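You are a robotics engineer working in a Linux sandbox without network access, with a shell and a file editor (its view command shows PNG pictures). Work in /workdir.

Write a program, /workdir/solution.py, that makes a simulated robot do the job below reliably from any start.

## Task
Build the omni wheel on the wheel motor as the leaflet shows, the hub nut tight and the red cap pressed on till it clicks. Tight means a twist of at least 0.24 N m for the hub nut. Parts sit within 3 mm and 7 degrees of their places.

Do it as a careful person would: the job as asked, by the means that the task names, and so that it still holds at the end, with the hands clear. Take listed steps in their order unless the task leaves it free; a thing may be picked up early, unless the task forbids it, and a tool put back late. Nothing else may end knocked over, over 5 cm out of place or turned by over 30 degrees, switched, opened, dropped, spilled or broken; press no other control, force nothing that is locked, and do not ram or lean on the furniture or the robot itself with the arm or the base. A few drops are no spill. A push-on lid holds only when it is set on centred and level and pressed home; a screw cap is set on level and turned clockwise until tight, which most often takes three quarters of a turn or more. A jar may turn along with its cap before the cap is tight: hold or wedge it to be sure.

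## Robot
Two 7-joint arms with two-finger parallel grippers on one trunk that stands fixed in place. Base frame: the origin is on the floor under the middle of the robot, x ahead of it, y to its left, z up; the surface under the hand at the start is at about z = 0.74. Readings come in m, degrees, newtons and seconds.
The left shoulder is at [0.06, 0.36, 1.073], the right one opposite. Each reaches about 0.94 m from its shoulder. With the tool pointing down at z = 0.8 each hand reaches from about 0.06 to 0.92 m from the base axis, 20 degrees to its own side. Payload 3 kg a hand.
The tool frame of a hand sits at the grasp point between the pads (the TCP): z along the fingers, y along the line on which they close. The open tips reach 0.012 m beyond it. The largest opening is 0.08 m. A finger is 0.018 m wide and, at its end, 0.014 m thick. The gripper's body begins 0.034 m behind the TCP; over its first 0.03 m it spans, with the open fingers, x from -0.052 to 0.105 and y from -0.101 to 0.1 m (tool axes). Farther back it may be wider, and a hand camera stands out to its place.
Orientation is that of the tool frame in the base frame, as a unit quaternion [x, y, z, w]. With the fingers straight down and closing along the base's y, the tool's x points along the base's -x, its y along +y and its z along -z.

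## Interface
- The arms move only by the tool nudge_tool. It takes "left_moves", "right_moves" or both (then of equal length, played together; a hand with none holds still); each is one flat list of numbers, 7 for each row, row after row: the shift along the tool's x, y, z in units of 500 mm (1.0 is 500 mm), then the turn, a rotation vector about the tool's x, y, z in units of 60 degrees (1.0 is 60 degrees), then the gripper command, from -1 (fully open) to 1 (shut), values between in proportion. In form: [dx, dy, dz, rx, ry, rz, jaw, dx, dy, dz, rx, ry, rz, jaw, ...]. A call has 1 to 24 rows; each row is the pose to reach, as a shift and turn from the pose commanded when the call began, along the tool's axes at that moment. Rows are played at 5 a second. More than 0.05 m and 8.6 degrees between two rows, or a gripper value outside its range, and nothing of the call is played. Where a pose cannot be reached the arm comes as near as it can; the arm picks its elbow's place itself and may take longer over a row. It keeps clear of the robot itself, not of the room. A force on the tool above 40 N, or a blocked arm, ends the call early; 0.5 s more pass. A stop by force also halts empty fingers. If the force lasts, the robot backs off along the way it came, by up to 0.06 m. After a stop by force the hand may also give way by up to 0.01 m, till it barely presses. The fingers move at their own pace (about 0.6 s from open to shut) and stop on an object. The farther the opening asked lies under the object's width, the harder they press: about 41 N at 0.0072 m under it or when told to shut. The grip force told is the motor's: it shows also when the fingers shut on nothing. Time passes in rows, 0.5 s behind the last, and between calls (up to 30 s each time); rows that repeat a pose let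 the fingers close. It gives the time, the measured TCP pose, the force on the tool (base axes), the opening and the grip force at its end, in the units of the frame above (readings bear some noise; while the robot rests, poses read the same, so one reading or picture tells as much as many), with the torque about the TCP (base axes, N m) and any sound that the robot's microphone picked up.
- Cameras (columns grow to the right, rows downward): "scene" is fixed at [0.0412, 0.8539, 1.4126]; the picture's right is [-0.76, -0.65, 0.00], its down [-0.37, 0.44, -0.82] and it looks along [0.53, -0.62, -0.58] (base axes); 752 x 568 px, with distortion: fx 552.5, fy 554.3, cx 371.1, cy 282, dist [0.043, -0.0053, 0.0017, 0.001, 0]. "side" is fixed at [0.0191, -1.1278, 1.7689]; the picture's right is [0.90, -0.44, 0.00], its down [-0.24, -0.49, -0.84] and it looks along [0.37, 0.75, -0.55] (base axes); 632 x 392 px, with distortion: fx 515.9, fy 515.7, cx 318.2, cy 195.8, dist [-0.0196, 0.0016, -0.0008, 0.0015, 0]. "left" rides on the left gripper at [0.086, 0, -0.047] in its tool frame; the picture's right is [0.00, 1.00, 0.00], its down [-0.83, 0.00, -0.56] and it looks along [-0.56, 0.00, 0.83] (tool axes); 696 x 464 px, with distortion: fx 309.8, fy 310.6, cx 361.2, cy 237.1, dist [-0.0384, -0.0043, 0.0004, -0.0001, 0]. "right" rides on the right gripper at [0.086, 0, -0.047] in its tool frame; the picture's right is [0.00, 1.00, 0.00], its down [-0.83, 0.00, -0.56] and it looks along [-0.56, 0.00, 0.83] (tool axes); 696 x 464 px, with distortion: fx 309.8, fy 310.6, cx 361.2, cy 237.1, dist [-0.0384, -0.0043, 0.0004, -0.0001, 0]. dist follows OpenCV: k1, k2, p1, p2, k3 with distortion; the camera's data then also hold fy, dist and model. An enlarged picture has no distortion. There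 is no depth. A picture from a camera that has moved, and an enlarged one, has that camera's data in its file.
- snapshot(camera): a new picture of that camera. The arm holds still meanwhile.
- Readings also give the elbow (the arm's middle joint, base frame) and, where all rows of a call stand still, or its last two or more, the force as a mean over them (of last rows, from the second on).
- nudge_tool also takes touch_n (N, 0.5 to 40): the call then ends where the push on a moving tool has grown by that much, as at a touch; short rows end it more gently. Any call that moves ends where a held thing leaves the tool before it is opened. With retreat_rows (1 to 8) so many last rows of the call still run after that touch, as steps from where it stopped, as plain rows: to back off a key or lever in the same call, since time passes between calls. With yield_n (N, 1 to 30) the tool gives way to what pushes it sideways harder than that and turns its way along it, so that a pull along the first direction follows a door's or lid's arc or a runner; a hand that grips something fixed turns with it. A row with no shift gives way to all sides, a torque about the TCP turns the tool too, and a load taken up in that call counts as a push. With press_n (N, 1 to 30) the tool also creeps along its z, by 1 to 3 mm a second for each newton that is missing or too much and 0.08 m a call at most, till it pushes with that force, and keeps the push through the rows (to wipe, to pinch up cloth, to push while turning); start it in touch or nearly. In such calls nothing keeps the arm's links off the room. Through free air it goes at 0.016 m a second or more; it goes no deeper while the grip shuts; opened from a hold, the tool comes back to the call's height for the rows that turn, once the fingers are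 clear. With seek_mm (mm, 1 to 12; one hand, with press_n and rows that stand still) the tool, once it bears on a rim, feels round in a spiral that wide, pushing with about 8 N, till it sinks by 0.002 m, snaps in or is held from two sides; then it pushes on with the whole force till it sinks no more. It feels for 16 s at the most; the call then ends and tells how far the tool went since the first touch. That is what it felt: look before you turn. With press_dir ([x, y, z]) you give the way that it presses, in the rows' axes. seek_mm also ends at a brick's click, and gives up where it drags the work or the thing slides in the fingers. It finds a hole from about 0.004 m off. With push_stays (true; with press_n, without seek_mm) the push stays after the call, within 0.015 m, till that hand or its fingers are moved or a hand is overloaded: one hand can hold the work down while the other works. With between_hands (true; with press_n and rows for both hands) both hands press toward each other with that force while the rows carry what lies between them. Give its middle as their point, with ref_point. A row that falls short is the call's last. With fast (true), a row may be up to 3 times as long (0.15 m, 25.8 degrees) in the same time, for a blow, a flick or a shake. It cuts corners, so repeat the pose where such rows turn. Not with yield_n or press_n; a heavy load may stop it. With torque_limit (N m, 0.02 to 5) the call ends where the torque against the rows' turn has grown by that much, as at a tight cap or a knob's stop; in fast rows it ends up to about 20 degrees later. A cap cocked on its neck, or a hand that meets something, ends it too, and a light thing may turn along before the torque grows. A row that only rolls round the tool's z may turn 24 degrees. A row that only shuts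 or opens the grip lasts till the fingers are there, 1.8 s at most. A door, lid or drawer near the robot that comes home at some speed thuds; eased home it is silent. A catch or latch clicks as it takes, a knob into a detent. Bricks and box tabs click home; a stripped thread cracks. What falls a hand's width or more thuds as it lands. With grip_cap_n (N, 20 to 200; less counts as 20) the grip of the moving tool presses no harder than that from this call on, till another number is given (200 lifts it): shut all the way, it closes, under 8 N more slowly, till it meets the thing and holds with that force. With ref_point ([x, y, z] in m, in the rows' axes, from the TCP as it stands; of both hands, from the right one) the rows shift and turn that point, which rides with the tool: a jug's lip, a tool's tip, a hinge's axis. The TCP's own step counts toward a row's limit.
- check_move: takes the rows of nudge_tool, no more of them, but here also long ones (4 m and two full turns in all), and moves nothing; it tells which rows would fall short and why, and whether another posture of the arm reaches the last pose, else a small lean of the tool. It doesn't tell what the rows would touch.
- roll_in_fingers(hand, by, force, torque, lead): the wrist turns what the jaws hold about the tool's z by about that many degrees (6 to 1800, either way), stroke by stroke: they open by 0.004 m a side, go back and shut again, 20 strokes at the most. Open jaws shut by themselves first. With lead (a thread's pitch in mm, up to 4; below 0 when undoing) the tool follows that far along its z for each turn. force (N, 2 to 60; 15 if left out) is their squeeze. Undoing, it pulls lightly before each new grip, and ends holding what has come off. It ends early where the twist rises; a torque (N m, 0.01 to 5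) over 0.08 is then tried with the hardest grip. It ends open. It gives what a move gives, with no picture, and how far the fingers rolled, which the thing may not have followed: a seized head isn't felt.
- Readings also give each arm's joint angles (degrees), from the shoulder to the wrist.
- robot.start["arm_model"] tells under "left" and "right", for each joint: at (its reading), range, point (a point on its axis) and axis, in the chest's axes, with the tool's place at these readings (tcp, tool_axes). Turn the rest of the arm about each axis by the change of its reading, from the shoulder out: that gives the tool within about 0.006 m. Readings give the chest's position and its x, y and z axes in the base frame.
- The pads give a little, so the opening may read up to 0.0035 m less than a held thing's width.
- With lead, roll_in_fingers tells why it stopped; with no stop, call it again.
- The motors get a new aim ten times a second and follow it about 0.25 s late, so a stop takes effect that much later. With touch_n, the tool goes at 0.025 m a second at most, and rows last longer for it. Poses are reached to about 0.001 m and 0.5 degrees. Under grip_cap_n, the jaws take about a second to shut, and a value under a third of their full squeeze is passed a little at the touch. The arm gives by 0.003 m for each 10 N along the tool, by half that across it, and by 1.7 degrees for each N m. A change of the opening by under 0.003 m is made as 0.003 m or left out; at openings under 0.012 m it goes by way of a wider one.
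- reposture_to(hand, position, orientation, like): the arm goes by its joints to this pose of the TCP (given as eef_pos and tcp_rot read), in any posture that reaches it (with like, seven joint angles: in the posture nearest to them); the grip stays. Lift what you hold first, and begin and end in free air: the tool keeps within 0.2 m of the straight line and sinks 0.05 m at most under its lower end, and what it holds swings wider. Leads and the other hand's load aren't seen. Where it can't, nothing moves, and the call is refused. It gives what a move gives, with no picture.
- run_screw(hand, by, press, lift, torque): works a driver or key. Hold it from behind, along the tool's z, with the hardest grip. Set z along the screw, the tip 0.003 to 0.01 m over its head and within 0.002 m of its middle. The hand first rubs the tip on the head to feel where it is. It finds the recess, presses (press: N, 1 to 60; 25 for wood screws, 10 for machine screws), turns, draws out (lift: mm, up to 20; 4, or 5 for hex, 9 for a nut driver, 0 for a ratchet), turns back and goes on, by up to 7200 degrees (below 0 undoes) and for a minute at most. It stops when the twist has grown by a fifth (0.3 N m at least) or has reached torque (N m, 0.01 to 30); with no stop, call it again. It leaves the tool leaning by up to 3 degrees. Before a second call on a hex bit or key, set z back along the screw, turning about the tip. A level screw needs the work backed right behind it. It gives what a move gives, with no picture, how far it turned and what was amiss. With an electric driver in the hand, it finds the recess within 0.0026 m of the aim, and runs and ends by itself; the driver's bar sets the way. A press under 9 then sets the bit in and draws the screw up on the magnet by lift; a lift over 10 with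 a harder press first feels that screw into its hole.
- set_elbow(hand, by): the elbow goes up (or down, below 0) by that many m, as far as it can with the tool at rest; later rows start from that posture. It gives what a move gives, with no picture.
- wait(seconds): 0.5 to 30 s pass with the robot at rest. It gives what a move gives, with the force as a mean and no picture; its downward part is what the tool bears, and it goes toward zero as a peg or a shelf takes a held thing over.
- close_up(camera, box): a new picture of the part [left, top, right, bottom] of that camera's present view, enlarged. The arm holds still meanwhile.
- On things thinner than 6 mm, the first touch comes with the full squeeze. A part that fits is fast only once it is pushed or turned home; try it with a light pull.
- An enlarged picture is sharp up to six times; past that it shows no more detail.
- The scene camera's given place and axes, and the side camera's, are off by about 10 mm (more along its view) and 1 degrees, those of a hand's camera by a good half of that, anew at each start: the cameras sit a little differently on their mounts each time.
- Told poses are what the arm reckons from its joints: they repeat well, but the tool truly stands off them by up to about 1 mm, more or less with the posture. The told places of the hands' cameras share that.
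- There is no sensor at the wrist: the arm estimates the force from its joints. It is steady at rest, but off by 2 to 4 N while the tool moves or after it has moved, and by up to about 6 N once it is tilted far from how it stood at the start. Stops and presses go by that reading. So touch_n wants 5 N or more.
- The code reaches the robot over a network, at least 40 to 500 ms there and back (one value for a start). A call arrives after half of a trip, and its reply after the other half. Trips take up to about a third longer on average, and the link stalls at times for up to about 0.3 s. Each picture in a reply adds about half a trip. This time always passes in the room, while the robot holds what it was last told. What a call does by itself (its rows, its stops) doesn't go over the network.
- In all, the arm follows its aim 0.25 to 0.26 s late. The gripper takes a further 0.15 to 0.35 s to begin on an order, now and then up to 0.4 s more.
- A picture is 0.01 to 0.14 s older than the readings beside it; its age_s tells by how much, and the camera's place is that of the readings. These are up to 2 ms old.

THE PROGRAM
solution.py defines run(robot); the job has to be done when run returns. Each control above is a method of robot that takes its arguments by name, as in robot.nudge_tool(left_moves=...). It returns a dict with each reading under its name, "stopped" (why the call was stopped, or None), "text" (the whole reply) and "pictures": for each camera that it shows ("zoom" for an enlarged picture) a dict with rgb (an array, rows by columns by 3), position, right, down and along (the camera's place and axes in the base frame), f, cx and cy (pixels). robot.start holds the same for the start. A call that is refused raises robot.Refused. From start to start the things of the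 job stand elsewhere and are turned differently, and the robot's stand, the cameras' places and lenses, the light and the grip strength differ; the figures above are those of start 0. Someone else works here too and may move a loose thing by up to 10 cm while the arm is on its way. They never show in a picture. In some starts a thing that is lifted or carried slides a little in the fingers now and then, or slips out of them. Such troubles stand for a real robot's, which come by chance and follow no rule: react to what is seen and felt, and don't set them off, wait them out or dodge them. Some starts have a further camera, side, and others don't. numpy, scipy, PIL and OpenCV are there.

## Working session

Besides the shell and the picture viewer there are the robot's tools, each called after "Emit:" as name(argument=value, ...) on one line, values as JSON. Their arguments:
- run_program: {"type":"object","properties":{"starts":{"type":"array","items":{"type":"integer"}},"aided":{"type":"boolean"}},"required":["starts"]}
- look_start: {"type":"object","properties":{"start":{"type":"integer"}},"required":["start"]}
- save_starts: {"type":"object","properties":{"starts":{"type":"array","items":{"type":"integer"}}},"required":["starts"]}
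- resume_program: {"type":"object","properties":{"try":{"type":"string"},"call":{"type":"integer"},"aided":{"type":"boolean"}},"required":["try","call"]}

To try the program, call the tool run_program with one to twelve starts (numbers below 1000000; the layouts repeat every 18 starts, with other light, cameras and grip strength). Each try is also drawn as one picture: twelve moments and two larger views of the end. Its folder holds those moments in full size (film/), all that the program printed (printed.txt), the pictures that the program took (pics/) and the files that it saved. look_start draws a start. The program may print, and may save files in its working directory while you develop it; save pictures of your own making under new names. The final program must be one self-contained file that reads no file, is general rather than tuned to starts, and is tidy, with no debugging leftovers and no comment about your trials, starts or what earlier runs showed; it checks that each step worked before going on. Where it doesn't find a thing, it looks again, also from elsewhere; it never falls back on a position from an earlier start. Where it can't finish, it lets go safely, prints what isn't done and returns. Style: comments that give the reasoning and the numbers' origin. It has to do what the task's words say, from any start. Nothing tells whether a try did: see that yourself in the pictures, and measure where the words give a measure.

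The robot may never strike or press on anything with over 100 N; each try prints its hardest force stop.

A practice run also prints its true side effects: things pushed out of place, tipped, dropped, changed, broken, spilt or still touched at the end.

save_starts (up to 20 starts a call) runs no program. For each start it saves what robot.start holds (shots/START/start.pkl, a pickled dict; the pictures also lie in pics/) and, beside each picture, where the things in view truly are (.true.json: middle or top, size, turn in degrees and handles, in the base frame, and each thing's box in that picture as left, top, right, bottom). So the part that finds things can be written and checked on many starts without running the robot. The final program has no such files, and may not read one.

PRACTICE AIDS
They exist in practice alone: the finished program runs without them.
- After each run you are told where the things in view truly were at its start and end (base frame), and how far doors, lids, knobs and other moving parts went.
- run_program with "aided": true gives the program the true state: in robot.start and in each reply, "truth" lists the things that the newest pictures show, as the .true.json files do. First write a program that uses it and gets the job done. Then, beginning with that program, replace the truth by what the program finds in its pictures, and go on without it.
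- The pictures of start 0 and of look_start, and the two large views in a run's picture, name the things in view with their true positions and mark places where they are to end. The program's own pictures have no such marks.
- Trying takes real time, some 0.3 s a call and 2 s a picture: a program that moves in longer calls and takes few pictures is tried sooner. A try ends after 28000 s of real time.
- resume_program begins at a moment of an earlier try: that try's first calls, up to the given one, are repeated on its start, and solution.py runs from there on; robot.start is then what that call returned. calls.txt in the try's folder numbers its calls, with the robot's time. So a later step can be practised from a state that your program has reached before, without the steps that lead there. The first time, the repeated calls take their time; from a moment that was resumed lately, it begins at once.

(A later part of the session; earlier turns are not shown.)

Emit:
run_program(starts=[0,1,2,3,13,15])

```text
start 0: the program ran to its end; ended at 83 s after 60 calls; force stops 0; side effects: none; picture: runs/005_start0/film.png
truly, at the start (base frame, m): blue star plate middle [0.691, 0.386, 0.746], turned 96.0 degrees; white star plate middle [0.584, 0.601, 0.751], turned -107.0 degrees; orange star plate middle [0.882, 0.511, 0.747], turned -74.0 degrees; rubber roller middle [0.514, 0.022, 0.759], turned 18.0 degrees; rubber roller middle [0.527, -0.018, 0.759], turned 18.0 degrees; rubber roller middle [0.539, -0.058, 0.759], turned 18.0 degrees; rubber roller middle [0.552, -0.098, 0.759], turned 18.0 degrees; rubber roller middle [0.565, -0.138, 0.759], turned 18.0 degrees; rubber roller middle [0.578, -0.178, 0.759], turned 18.0 degrees;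 rubber roller middle [0.579, 0.043, 0.759], turned 18.0 degrees; rubber roller middle [0.591, 0.003, 0.759], turned 18.0 degrees; rubber roller middle [0.604, -0.037, 0.759], turned 18.0 degrees; rubber roller middle [0.617, -0.077, 0.759], turned 18.0 degrees; rubber roller middle [0.63, -0.117, 0.759], turned 18.0 degrees; rubber roller middle [0.643, -0.157, 0.759], turned 18.0 degrees; drive dowel middle [0.818, -0.004, 0.772], turned -89.0 degrees
truly, at the end (base frame, m): blue star plate middle [0.691, 0.386, 0.746], turned 96.0 degrees; white star plate middle [0.584, 0.601, 0.751], turned -107.0 degrees; orange star plate middle [0.882, 0.511, 0.747], turned -74.0 degrees; rubber roller middle [0.514, 0.022, 0.759], turned 18.0 degrees; rubber roller middle [0.527, -0.018, 0.759], turned 18.0 degrees; rubber roller middle [0.539, -0.058, 0.759], turned 18.0 degrees; rubber roller middle [0.552, -0.098, 0.759], turned 18.0 degrees; rubber roller middle [0.565, -0.138, 0.759], turned 18.0 degrees; rubber roller middle [0.578, -0.178, 0.759], turned 18.0 degrees; rubber roller middle [0.579, 0.043, 0.759], turned 18.0 degrees; rubber roller middle [0.591, 0.003, 0.759], turned 18.0 degrees; rubber roller middle [0.604, -0.037, 0.759], turned 18.0 degrees; rubber roller middle [0.617, -0.077, 0.759], turned 18.0 degrees; rubber roller middle [0.63, -0.117, 0.759], turned 18.0 degrees; rubber roller middle [0.643, -0.157, 0.759], turned 18.0 degrees; drive dowel middle [0.818, -0.004, 0.772], turned -89.0 degrees
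left [0.   0.2  1.01 0.91] True
[ 14.  10.   0. 126.  -0.  34.   0.] [-0.2  0.3 -0.5]
left [0.   0.   0.   0.02] True
[  4.  22.   5. 103.  -2.  55. -58.] [-0.3  1.3 -0.2]
left [0.05 0.   0.   0.  ] True
[15. 43. -2. 65.  1. 92. -1.] [-0.6  0.3 -0.6]
left [0.02 0.01 0.   0.02] True
[ 27.  22.  -9. 102.   4.  56.  57.] [ 0.8 -0.5  0.2]
[ -9. -38. -21. 148. -13.  69.  -0.]
[-17. -37. -13. 148.  -8.  68.  -5.] nt angles: [-6.0, -39.3, -22.7, 147.9, -15.1, 69.8, 1.3]
right_elbow: [-0.084, -0.377, 1.366]
chest position: [-0.0, -0.0, 1.073]
chest axes: [[1.0, 0.0, 0.0], [0.0, 1.0, 0.0001], [0.0, -0.0001, 1.0]]
right [0.   0.   0.14 0.42] True
[35. 40.  6. 79. -5. 51.  3.] [ 1.3 -0.4  1.5]
right [32.71  0.22  0.    0.  ] True
[ 56.  36.  -8.  88. -14.  44.  58.] [ 0.2 -0.4  0. ]
right [40.82 39.84  0.21  0.  ] True
[36. 35.  5. 78. -3. 63.  2.] [-0.2 -0.5 -0. ]
right [23.73  0.22  0.    0.  ] True
[ 16.  37.  18.  88.   6.  44. -53.] [-0.2  0.5 -0.4]
[-25. -36.  -6. 148.  -4.  68.  -9.]
[-25. -36.  -6. 148.  -4.  68.  -9.] 
real 57 {'nudge_tool': [22, 28.1], 'snapshot': [2, 1.8], 'check_move': [8, 1.8], 'wait': [10, 6.2], 'close_up': [16, 14.0], 'set_elbow': [2, 2.0]}

start 1: the program ran to its end; ended at 78 s after 60 calls; force stops 0; side effects: none; picture: runs/005_start1/film.png
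truly, at the start (base frame, m): blue star plate middle [0.478, 0.143, 0.746], turned -64.0 degrees; white star plate middle [0.493, 0.356, 0.751], turned -99.0 degrees; orange star plate middle [0.732, 0.248, 0.747], turned 156.0 degrees; rubber roller middle [0.565, -0.174, 0.759], turned -2.0 degrees; rubber roller middle [0.564, -0.216, 0.759], turned -2.0 degrees; rubber roller middle [0.562, -0.258, 0.759], turned -2.0 degrees; rubber roller middle [0.56, -0.3, 0.759], turned -2.0 degrees; rubber roller middle [0.559, -0.342, 0.759], turned -2.0 degrees; rubber roller middle [0.557, -0.384, 0.759], turned -2.0 degrees; rubber roller middle [0.633, -0.176, 0.759], turned -2.0 degrees; rubber roller middle [0.632, -0.218, 0.759], turned -2.0 degrees; rubber roller middle [0.63, -0.26, 0.759], turned -2.0 degrees; rubber roller middle [0.628, -0.302, 0.759], turned -2.0 degrees; rubber roller middle [0.627, -0.344, 0.759], turned -2.0 degrees; rubber roller middle [0.625, -0.386, 0.759], turned -2.0 degrees; drive dowel middle [0.712, -0.333, 0.772], turned -54.0 degrees
truly, at the end (base frame, m): blue star plate middle [0.478, 0.143, 0.746], turned -64.0 degrees; white star plate middle [0.493, 0.356, 0.751], turned -99.0 degrees; orange star plate middle [0.732, 0.248, 0.747], turned 156.0 degrees; rubber roller middle [0.565, -0.174, 0.759], turned -2.0 degrees; rubber roller middle [0.564, -0.216, 0.759], turned -2.0 degrees; rubber roller middle [0.562, -0.258, 0.759], turned -2.0 degrees; rubber roller middle [0.56, -0.3, 0.759], turned -2.0 degrees; rubber roller middle [0.559, -0.342, 0.759], turned -2.0 degrees; rubber roller middle [0.557, -0.384, 0.759], turned -2.0 degrees; rubber roller middle [0.633, -0.176, 0.759], turned -2.0 degrees; rubber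 roller middle [0.632, -0.218, 0.759], turned -2.0 degrees; rubber roller middle [0.63, -0.26, 0.759], turned -2.0 degrees; rubber roller middle [0.628, -0.302, 0.759], turned -2.0 degrees; rubber roller middle [0.627, -0.344, 0.759], turned -2.0 degrees; rubber roller middle [0.625, -0.386, 0.759], turned -2.0 degrees; drive dowel middle [0.712, -0.333, 0.772], turned -54.0 degrees
left [0.   0.23 1.19 0.96] True
[ 33.   9.  -0. 128.  -0.  33.   0.] [ 0.3 -0.9 -0.1]
left [0.   0.   0.   0.02] True
[ 26.  20.   2. 105.  -1.  54. -59.] [ 0.5 -0.1 -0.1]
left [0.02 0.   0.   0.  ] True
[36. 40. -4. 68.  2. 91. -1.] [-0.3 -0.2  0.4]
left [0.   0.   0.   0.02] True
[ 48.  21. -11. 105.   5.  54.  57.] [ 0.2  0.1 -0.2]
[  1. -41. -29. 148. -19.  71.   5.]
[-19. -37. -12. 148.  -7.  68.  -6.] es: [-24.9, -36.2, -6.4, 148.3, -4.1, 68.0, -8.5]
right_elbow: [-0.0529, -0.318, 1.376]
chest position: [-0.0001, -0.0002, 1.073]
chest axes: [[1.0, 0.0, 0.0], [0.0, 1.0, 0.0001], [0.0, -0.0001, 1.0]]
right [0.   0.26 1.12 1.05] True
[  7.   9.  25. 129.  -7.  34.   5.] [-0.5 -0.3  0.1]
right [0.   0.   0.   0.06] True
[ 20.  21.  19. 106.  -8.  54.  65.] [-0.2 -0.4 -0.1]
right [0.02 0.   0.   0.  ] True
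[ 17.  42.  23.  70. -13.  91.   7.] [-0.2  0.4  0. ]
right [0.   0.   0.   0.02] True
[ -5.  24.  36. 106. -17.  56. -49.] [ 0.1  0.4 -0. ]
[-43. -36.   9. 148.   6.  68. -18.]
[-43. -36.   9. 148.   6.  68. -18.] 
real 57 {'nudge_tool': [22, 29.4], 'snapshot': [2, 1.5], 'check_move': [8, 2.1], 'wait': [10, 6.3], 'close_up': [16, 13.5], 'set_elbow': [2, 1.3]}

start 2: the program ran to its end; ended at 91 s after 60 calls; force stops 0; side effects: none; picture: runs/005_start2/film.png
truly, at the start (base frame, m): blue star plate middle [0.517, 0.227, 0.746], turned 90.0 degrees; white star plate middle [0.557, 0.484, 0.751], turned -107.0 degrees; orange star plate middle [0.767, 0.384, 0.747], turned -74.0 degrees; rubber roller middle [0.507, -0.005, 0.759], turned 4.0 degrees; rubber roller middle [0.51, -0.047, 0.759], turned 4.0 degrees; rubber roller middle [0.513, -0.088, 0.759], turned 4.0 degrees; rubber roller middle [0.516, -0.13, 0.759], turned 4.0 degrees; rubber roller middle [0.518, -0.172, 0.759], turned 4.0 degrees; rubber roller middle [0.521, -0.214, 0.759], turned 4.0 degrees; rubber roller middle [0.575, 0.0, 0.759], turned 4.0 degrees; rubber roller middle [0.578, -0.042, 0.759], turned 4.0 degrees; rubber roller middle [0.58, -0.084, 0.759], turned 4.0 degrees; rubber roller middle [0.583, -0.126, 0.759], turned 4.0 degrees; rubber roller middle [0.586, -0.167, 0.759], turned 4.0 degrees; rubber roller middle [0.589, -0.209, 0.759], turned 4.0 degrees; drive dowel middle [0.716, -0.111, 0.772], turned -95.0 degrees
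truly, at the end (base frame, m): blue star plate middle [0.517, 0.227, 0.746], turned 90.0 degrees; white star plate middle [0.557, 0.484, 0.751], turned -107.0 degrees; orange star plate middle [0.767, 0.384, 0.747], turned -74.0 degrees; rubber roller middle [0.507, -0.005, 0.759], turned 4.0 degrees; rubber roller middle [0.51, -0.047, 0.759], turned 4.0 degrees; rubber roller middle [0.513, -0.088, 0.759], turned 4.0 degrees; rubber roller middle [0.516, -0.13, 0.759], turned 4.0 degrees; rubber roller middle [0.518, -0.172, 0.759], turned 4.0 degrees; rubber roller middle [0.521, -0.214, 0.759], turned 4.0 degrees; rubber roller middle [0.575, 0.0, 0.759], turned 4.0 degrees; rubber roller middle [0.578, -0.042, 0.759], turned 4.0 degrees; rubber roller middle [0.58, -0.084, 0.759], turned 4.0 degrees; rubber roller middle [0.583, -0.126, 0.759], turned 4.0 degrees; rubber roller middle [0.586, -0.167, 0.759], turned 4.0 degrees; rubber roller middle [0.589, -0.209, 0.759], turned 4.0 degrees; drive dowel middle [0.716, -0.111, 0.772], turned -95.0 degrees
left [0.   0.3  1.02 1.13] True
[ 18.   4.   2. 134.  -0.  32.   0.] [-0.7  0.7  0.8]
left [0.   0.   0.   0.03] True
[ 10.  16.   5. 112.  -2.  52. -59.] [ 0.3 -0.4  0.5]
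left [0. 0. 0. 0.] True
[20. 34. -0. 79.  0. 87. -0.] [ 0.3 -0.5  0.5]
left [0.   0.   0.   0.03] True
[ 31.  16.  -6. 112.   2.  52.  59.] [-0.4  0.  -0. ]
[ -6. -39. -23. 148. -15.  69.   1.]
[-12. -38. -18. 148. -12.  69.  -2.] joint angles: [-14.4, -37.5, -15.7, 148.3, -10.2, 68.4, -3.2]
right_elbow: [-0.071, -0.35, 1.372]
chest position: [0.0, -0.0001, 1.0729]
chest axes: [[1.0, 0.0, 0.0], [0.0, 1.0, 0.0], [0.0, 0.0, 1.0]]
right [0.   0.02 0.36 0.78] True
[ 26.  27.  16. 102. -10.  43.   6.] [ 0.4  0.3 -0.4]
right [0.01 0.   0.   0.  ] True
[40. 42.  6. 70. -5. 68. 61.] [ 0.6 -0.  -0.5]
right [3.835e+01 1.500e-01 1.000e-02 0.000e+00] True
[28. 31. 15. 86. -9. 64.  5.] [ 0.3 -0.1 -0.4]
right [0.02 0.   0.   0.  ] True
[ 21.  44.  22.  70. -16.  69. -52.] [0.3 0.  0.2]
[-24. -36.  -7. 149.  -4.  68.  -8.]
[-24. -36.  -7. 148.  -5.  68.  -8.] 
real 61 {'nudge_tool': [22, 29.0], 'snapshot': [2, 1.9], 'check_move': [8, 2.9], 'wait': [10, 5.8], 'close_up': [16, 16.2], 'set_elbow': [2, 2.1]}

start 3: the program ran to its end; ended at 86 s after 60 calls; force stops 0; side effects: none; picture: runs/005_start3/film.png
truly, at the start (base frame, m): blue star plate middle [0.458, 0.175, 0.746], turned 85.0 degrees; white star plate middle [0.534, 0.472, 0.751], turned 91.0 degrees; orange star plate middle [0.668, 0.28, 0.747], turned -83.0 degrees; rubber roller middle [0.494, -0.147, 0.759], turned 8.0 degrees; rubber roller middle [0.5, -0.188, 0.759], turned 8.0 degrees; rubber roller middle [0.506, -0.23, 0.759], turned 8.0 degrees; rubber roller middle [0.512, -0.272, 0.759], turned 8.0 degrees; rubber roller middle [0.518, -0.313, 0.759], turned 8.0 degrees; rubber roller middle [0.524, -0.355, 0.759], turned 8.0 degrees; rubber roller middle [0.561, -0.137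, 0.759], turned 8.0 degrees; rubber roller middle [0.567, -0.179, 0.759], turned 8.0 degrees; rubber roller middle [0.573, -0.22, 0.759], turned 8.0 degrees; rubber roller middle [0.579, -0.262, 0.759], turned 8.0 degrees; rubber roller middle [0.585, -0.303, 0.759], turned 8.0 degrees; rubber roller middle [0.591, -0.345, 0.759], turned 8.0 degrees; drive dowel middle [0.69, -0.14, 0.772], turned -59.0 degrees
truly, at the end (base frame, m): blue star plate middle [0.458, 0.175, 0.746], turned 85.0 degrees; white star plate middle [0.534, 0.472, 0.751], turned 91.0 degrees; orange star plate middle [0.668, 0.28, 0.747], turned -83.0 degrees; rubber roller middle [0.494, -0.147, 0.759], turned 8.0 degrees; rubber roller middle [0.5, -0.188, 0.759], turned 8.0 degrees; rubber roller middle [0.506, -0.23, 0.759], turned 8.0 degrees; rubber roller middle [0.512, -0.272, 0.759], turned 8.0 degrees; rubber roller middle [0.518, -0.313, 0.759], turned 8.0 degrees; rubber roller middle [0.524, -0.355, 0.759], turned 8.0 degrees; rubber roller middle [0.561, -0.137, 0.759], turned 8.0 degrees; rubber roller middle [0.567, -0.179, 0.759], turned 8.0 degrees; rubber roller middle [0.573, -0.22, 0.759], turned 8.0 degrees; rubber roller middle [0.579, -0.262, 0.759], turned 8.0 degrees; rubber roller middle [0.585, -0.303, 0.759], turned 8.0 degrees; rubber roller middle [0.591, -0.345, 0.759], turned 8.0 degrees; drive dowel middle [0.69, -0.14, 0.772], turned -59.0 degrees
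left [ 0.03  0.34  1.07 15.96] True
[ 42.  -2. -10. 142.  -0.  30.   0.] [ 0.2  0.  -0.5]
left [0.   0.   0.   0.11] True
[ 36.   9. -10. 122.   2.  49. -62.] [ 0.4  0.3 -0.1]
left [0. 0. 0. 0.] True
[ 45.  26. -16.  94.   6.  82.  -4.] [ 0.3 -0.2 -0.7]
left [0.   0.   0.   0.02] True
[ 56.   9. -20. 122.   4.  49.  58.] [ 0.4 -0.  -0.2]
[  8. -44. -34. 147. -24.  73.   9.]
[-14. -37. -16. 148. -10.  69.  -3.] t angles: [-20.2, -36.7, -10.6, 148.4, -7.0, 67.9, -6.3]
right_elbow: [-0.062, -0.3312, 1.375]
chest position: [0.0, -0.0, 1.073]
chest axes: [[1.0, 0.0, 0.0], [0.0, 1.0, 0.0001], [0.0, -0.0001, 1.0]]
right [0.02 0.3  1.17 4.05] True
[ 16.   6.  22. 132.  -4.  32.   3.] [ 0.1 -0.   0.3]
right [0.   0.   0.   0.08] True
[ 27.  18.  18. 111.  -6.  53.  64.] [0.6 0.3 0.6]
right [0. 0. 0. 0.] True
[ 22.  37.  22.  77. -11.  88.   7.] [ 0.1 -0.6  0.6]
right [0.   0.   0.   0.01] True
[  2.  20.  34. 110. -14.  54. -51.] [-0.1  0.6  0.1]
[-38. -36.   5. 149.   4.  68. -16.]
[-38. -37.   5. 149.   3.  68. -15.] 
real 59 {'nudge_tool': [22, 27.5], 'snapshot': [2, 2.2], 'check_move': [8, 3.5], 'wait': [10, 6.8], 'close_up': [16, 15.0], 'set_elbow': [2, 1.5]}

start 13: the program ran to its end; ended at 78 s after 60 calls; force stops 0; side effects: none; picture: runs/005_start13/film.png
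truly, at the start (base frame, m): blue star plate middle [0.426, 0.197, 0.746], turned 47.0 degrees; white star plate middle [0.423, 0.498, 0.751], turned -75.0 degrees; orange star plate middle [0.675, 0.395, 0.747], turned -117.0 degrees; rubber roller middle [0.433, -0.038, 0.759], turned -13.0 degrees; rubber roller middle [0.423, -0.079, 0.759], turned -13.0 degrees; rubber roller middle [0.413, -0.12, 0.759], turned -13.0 degrees; rubber roller middle [0.403, -0.161, 0.759], turned -13.0 degrees; rubber roller middle [0.394, -0.202, 0.759], turned -13.0 degrees; rubber roller middle [0.384, -0.242, 0.759], turned -13.0 degrees; rubber roller middle [0.499, -0.054, 0.759], turned -13.0 degrees; rubber roller middle [0.489, -0.095, 0.759], turned -13.0 degrees; rubber roller middle [0.479, -0.136, 0.759], turned -13.0 degrees; rubber roller middle [0.47, -0.177, 0.759], turned -13.0 degrees; rubber roller middle [0.46, -0.217, 0.759], turned -13.0 degrees; rubber roller middle [0.45, -0.258, 0.759], turned -13.0 degrees; drive dowel middle [0.669, -0.159, 0.772], turned -78.0 degrees
truly, at the end (base frame, m): blue star plate middle [0.426, 0.197, 0.746], turned 47.0 degrees; white star plate middle [0.423, 0.498, 0.751], turned -75.0 degrees; orange star plate middle [0.675, 0.395, 0.747], turned -117.0 degrees; rubber roller middle [0.433, -0.038, 0.759], turned -13.0 degrees; rubber roller middle [0.423, -0.079, 0.759], turned -13.0 degrees; rubber roller middle [0.413, -0.12, 0.759], turned -13.0 degrees; rubber roller middle [0.403, -0.161, 0.759], turned -13.0 degrees; rubber roller middle [0.394, -0.202, 0.759], turned -13.0 degrees; rubber roller middle [0.384, -0.242, 0.759], turned -13.0 degrees; rubber roller middle [0.499, -0.054, 0.759], turned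 -13.0 degrees; rubber roller middle [0.489, -0.095, 0.759], turned -13.0 degrees; rubber roller middle [0.479, -0.136, 0.759], turned -13.0 degrees; rubber roller middle [0.47, -0.177, 0.759], turned -13.0 degrees; rubber roller middle [0.46, -0.217, 0.759], turned -13.0 degrees; rubber roller middle [0.45, -0.258, 0.759], turned -13.0 degrees; drive dowel middle [0.669, -0.159, 0.772], turned -78.0 degrees
left [ 0.04  0.38  3.5  27.73] True
[ 26.  -5.   3. 146.   0.  29.   0.] [-0.4  0.4  0.4]
left [0.   0.   0.   0.16] True
[ 23.   6.   0. 126.   0.  48. -61.] [0.4 0.2 0.2]
left [0. 0. 0. 0.] True
[33. 22. -4. 99.  1. 80. -1.] [ 0.1 -0.6 -0.2]
left [0.   0.   0.   0.11] True
[ 41.   6.  -6. 126.   1.  48.  60.] [-0.2  0.2  0.5]
[ -1. -41. -27. 148. -18.  70.   4.]
[-19. -37. -12. 148.  -7.  68.  -6.]  [-16.2, -37.4, -14.0, 148.4, -9.2, 68.2, -4.0]
right_elbow: [-0.0692, -0.3439, 1.373]
chest position: [-0.0001, -0.0003, 1.0729]
chest axes: [[1.0, 0.0, 0.0], [0.0, 1.0, 0.0002], [0.0, -0.0002, 1.0]]
right [0.02 0.23 1.01 1.02] True
[ 22.   9.  19. 128.  -5.  34.   4.] [ 0.2 -0.3 -0.2]
right [0.   0.   0.   0.04] True
[ 34.  21.  13. 105.  -6.  55.  64.] [ 0.5 -0.4  0.1]
right [0.03 0.   0.   0.  ] True
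[ 29.  42.  19.  68. -11.  92.   6.] [ 0.2 -0.2 -0.3]
right [0.01 0.   0.   0.02] True
[ 10.  23.  28. 105. -13.  56. -51.] [-0.1  0.1  0.1]
[-33. -36.   0. 149.   1.  68. -13.]
[-33. -36.   0. 149.   0.  67. -13.] 
real 58 {'nudge_tool': [22, 29.6], 'snapshot': [2, 2.0], 'check_move': [8, 1.8], 'wait': [10, 6.6], 'close_up': [16, 13.8], 'set_elbow': [2, 1.7]}

start 15: the program ran to its end; ended at 75 s after 60 calls; force stops 0; side effects: none; picture: runs/005_start15/film.png
truly, at the start (base frame, m): blue star plate middle [0.495, 0.245, 0.746], turned 115.0 degrees; white star plate middle [0.495, 0.531, 0.751], turned -14.0 degrees; orange star plate middle [0.682, 0.418, 0.747], turned -7.0 degrees; rubber roller middle [0.579, -0.081, 0.759], turned -12.0 degrees; rubber roller middle [0.57, -0.122, 0.759], turned -12.0 degrees; rubber roller middle [0.562, -0.163, 0.759], turned -12.0 degrees; rubber roller middle [0.554, -0.204, 0.759], turned -12.0 degrees; rubber roller middle [0.545, -0.245, 0.759], turned -12.0 degrees; rubber roller middle [0.537, -0.286, 0.759], turned -12.0 degrees; rubber roller middle [0.646, -0.094, 0.759], turned -12.0 degrees; rubber roller middle [0.637, -0.135, 0.759], turned -12.0 degrees; rubber roller middle [0.629, -0.177, 0.759], turned -12.0 degrees; rubber roller middle [0.62, -0.218, 0.759], turned -12.0 degrees; rubber roller middle [0.612, -0.259, 0.759], turned -12.0 degrees; rubber roller middle [0.603, -0.3, 0.759], turned -12.0 degrees; drive dowel middle [0.733, -0.219, 0.772], turned -83.0 degrees
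truly, at the end (base frame, m): blue star plate middle [0.495, 0.245, 0.746], turned 115.0 degrees; white star plate middle [0.495, 0.531, 0.751], turned -14.0 degrees; orange star plate middle [0.682, 0.418, 0.747], turned -7.0 degrees; rubber roller middle [0.579, -0.081, 0.759], turned -12.0 degrees; rubber roller middle [0.57, -0.122, 0.759], turned -12.0 degrees; rubber roller middle [0.562, -0.163, 0.759], turned -12.0 degrees; rubber roller middle [0.554, -0.204, 0.759], turned -12.0 degrees; rubber roller middle [0.545, -0.245, 0.759], turned -12.0 degrees; rubber roller middle [0.537, -0.286, 0.759], turned -12.0 degrees; rubber roller middle [0.646, -0.094, 0.759], turned -12.0 degrees; rubber roller middle [0.637, -0.135, 0.759], turned -12.0 degrees; rubber roller middle [0.629, -0.177, 0.759], turned -12.0 degrees; rubber roller middle [0.62, -0.218, 0.759], turned -12.0 degrees; rubber roller middle [0.612, -0.259, 0.759], turned -12.0 degrees; rubber roller middle [0.603, -0.3, 0.759], turned -12.0 degrees; drive dowel middle [0.733, -0.219, 0.772], turned -83.0 degrees
left [1.000e-02 3.400e-01 9.900e-01 1.293e+01] True
[ 18.  -0.   9. 140.  -0.  30.   0.] [ 0.1  0.2 -0.5]
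left [0.   0.   0.   0.04] True
[ 13.  11.   9. 120.  -2.  50. -59.] [0.1 0.1 0.1]
left [0. 0. 0. 0.] True
[23. 27.  4. 90. -2. 83.  1.] [ 0.8  0.2 -0.2]
left [0.   0.   0.   0.05] True
[ 32.  11.   1. 119.   0.  50.  60.] [ 0.2 -0.4 -0.1]
[ -7. -39. -22. 148. -14.  70.   0.]
[-16. -37. -14. 148.  -9.  68.  -4.] s: [-15.5, -37.3, -14.6, 148.2, -9.6, 68.6, -3.5]
right_elbow: [-0.069, -0.346, 1.3731]
chest position: [-0.0001, 0.0001, 1.0731]
chest axes: [[1.0, 0.0, 0.0], [0.0, 1.0, 0.0001], [0.0, -0.0001, 1.0]]
right [0.   0.14 0.79 1.03] True
[ 22.  14.  17. 122.  -7.  36.   5.] [-0.3 -1.2 -1. ]
right [0.   0.   0.   0.02] True
[35. 26. 10. 97. -6. 57. 63.] [ 0.1  0.2 -1. ]
right [0.22 0.   0.   0.  ] True
[25. 30. 17. 89. -9. 70.  6.] [-0.4 -0.1 -0.7]
right [0.   0.   0.   0.02] True
[ 13.  28.  25.  97. -13.  58. -52.] [ 0.4  0.4 -0. ]
[-29. -36.  -3. 148.  -2.  68. -10.]
[-29. -36.  -3. 148.  -2.  68. -10.] 
real 55 {'nudge_tool': [22, 27.1], 'snapshot': [2, 1.9], 'check_move': [8, 1.9], 'wait': [10, 6.1], 'close_up': [16, 13.4], 'set_elbow': [2, 1.3]}
```

```bash
cd /workdir; ls runs; cat runs/005_start0/printed.txt; ls runs/005_start0/pics | head -30 | tr '\n' ' '; head -20 runs/005_start0/calls.txt
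```

```text
002_start0
003_start0
004_start0
005_start0
005_start1
005_start13
005_start15
005_start2
005_start3
left [0.   0.2  1.01 0.91] True
[ 14.  10.   0. 126.  -0.  34.   0.] [-0.2  0.3 -0.5]
left [0.   0.   0.   0.02] True
[  4.  22.   5. 103.  -2.  55. -58.] [-0.3  1.3 -0.2]
left [0.05 0.   0.   0.  ] True
[15. 43. -2. 65.  1. 92. -1.] [-0.6  0.3 -0.6]
left [0.02 0.01 0.   0.02] True
[ 27.  22.  -9. 102.   4.  56.  57.] [ 0.8 -0.5  0.2]
[ -9. -38. -21. 148. -13.  69.  -0.]
[-17. -37. -13. 148.  -8.  68.  -5.] nt angles: [-6.0, -39.3, -22.7, 147.9, -15.1, 69.8, 1.3]
right_elbow: [-0.084, -0.377, 1.366]
chest position: [-0.0, -0.0, 1.073]
chest axes: [[1.0, 0.0, 0.0], [0.0, 1.0, 0.0001], [0.0, -0.0001, 1.0]]
right [0.   0.   0.14 0.42] True
[35. 40.  6. 79. -5. 51.  3.] [ 1.3 -0.4  1.5]
right [32.71  0.22  0.    0.  ] True
[ 56.  36.  -8.  88. -14.  44.  58.] [ 0.2 -0.4  0. ]
right [40.82 39.84  0.21  0.  ] True
[36. 35.  5. 78. -3. 63.  2.] [-0.2 -0.5 -0. ]
right [23.73  0.22  0.    0.  ] True
[ 16.  37.  18.  88.   6.  44. -53.] [-0.2  0.5 -0.4]
[-25. -36.  -6. 148.  -4.  68.  -9.]
[-25. -36.  -6. 148.  -4.  68.  -9.] 
real 57 {'nudge_tool': [22, 28.1], 'snapshot': [2, 1.8], 'check_move': [8, 1.8], 'wait': [10, 6.2], 'close_up': [16, 14.0], 'set_elbow': [2, 2.0]}
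000_left.json 000_left.png 000_right.json 000_right.png 000_scene.json 000_scene.png 000_side.json 000_side.png 005_left.json 005_left.png 009_right.json 009_right.png 015_zoom.json 015_zoom.png 020_zoom.json 020_zoom.png 021_zoom.json 021_zoom.png 026_zoom.json 026_zoom.png 027_zoom.json 027_zoom.png 030_zoom.json 030_zoom.png 036_zoom.json 036_zoom.png 039_zoom.json 039_zoom.png 041_zoom.json 041_zoom.png 1 2.6 s nudge_tool
2 6.5 s nudge_tool
3 8.7 s nudge_tool
4 8.8 s snapshot
5 12.3 s nudge_tool
6 15.8 s nudge_tool
7 15.9 s snapshot
8 20.5 s nudge_tool
9 20.7 s check_move
10 23.8 s nudge_tool
11 25.0 s wait
12 25.1 s close_up
13 25.4 s check_move
14 27.7 s nudge_tool
15 28.9 s wait
16 29.1 s close_up
17 29.4 s close_up
18 29.7 s check_move
19 32.1 s nudge_tool
20 33.3 s wait
```

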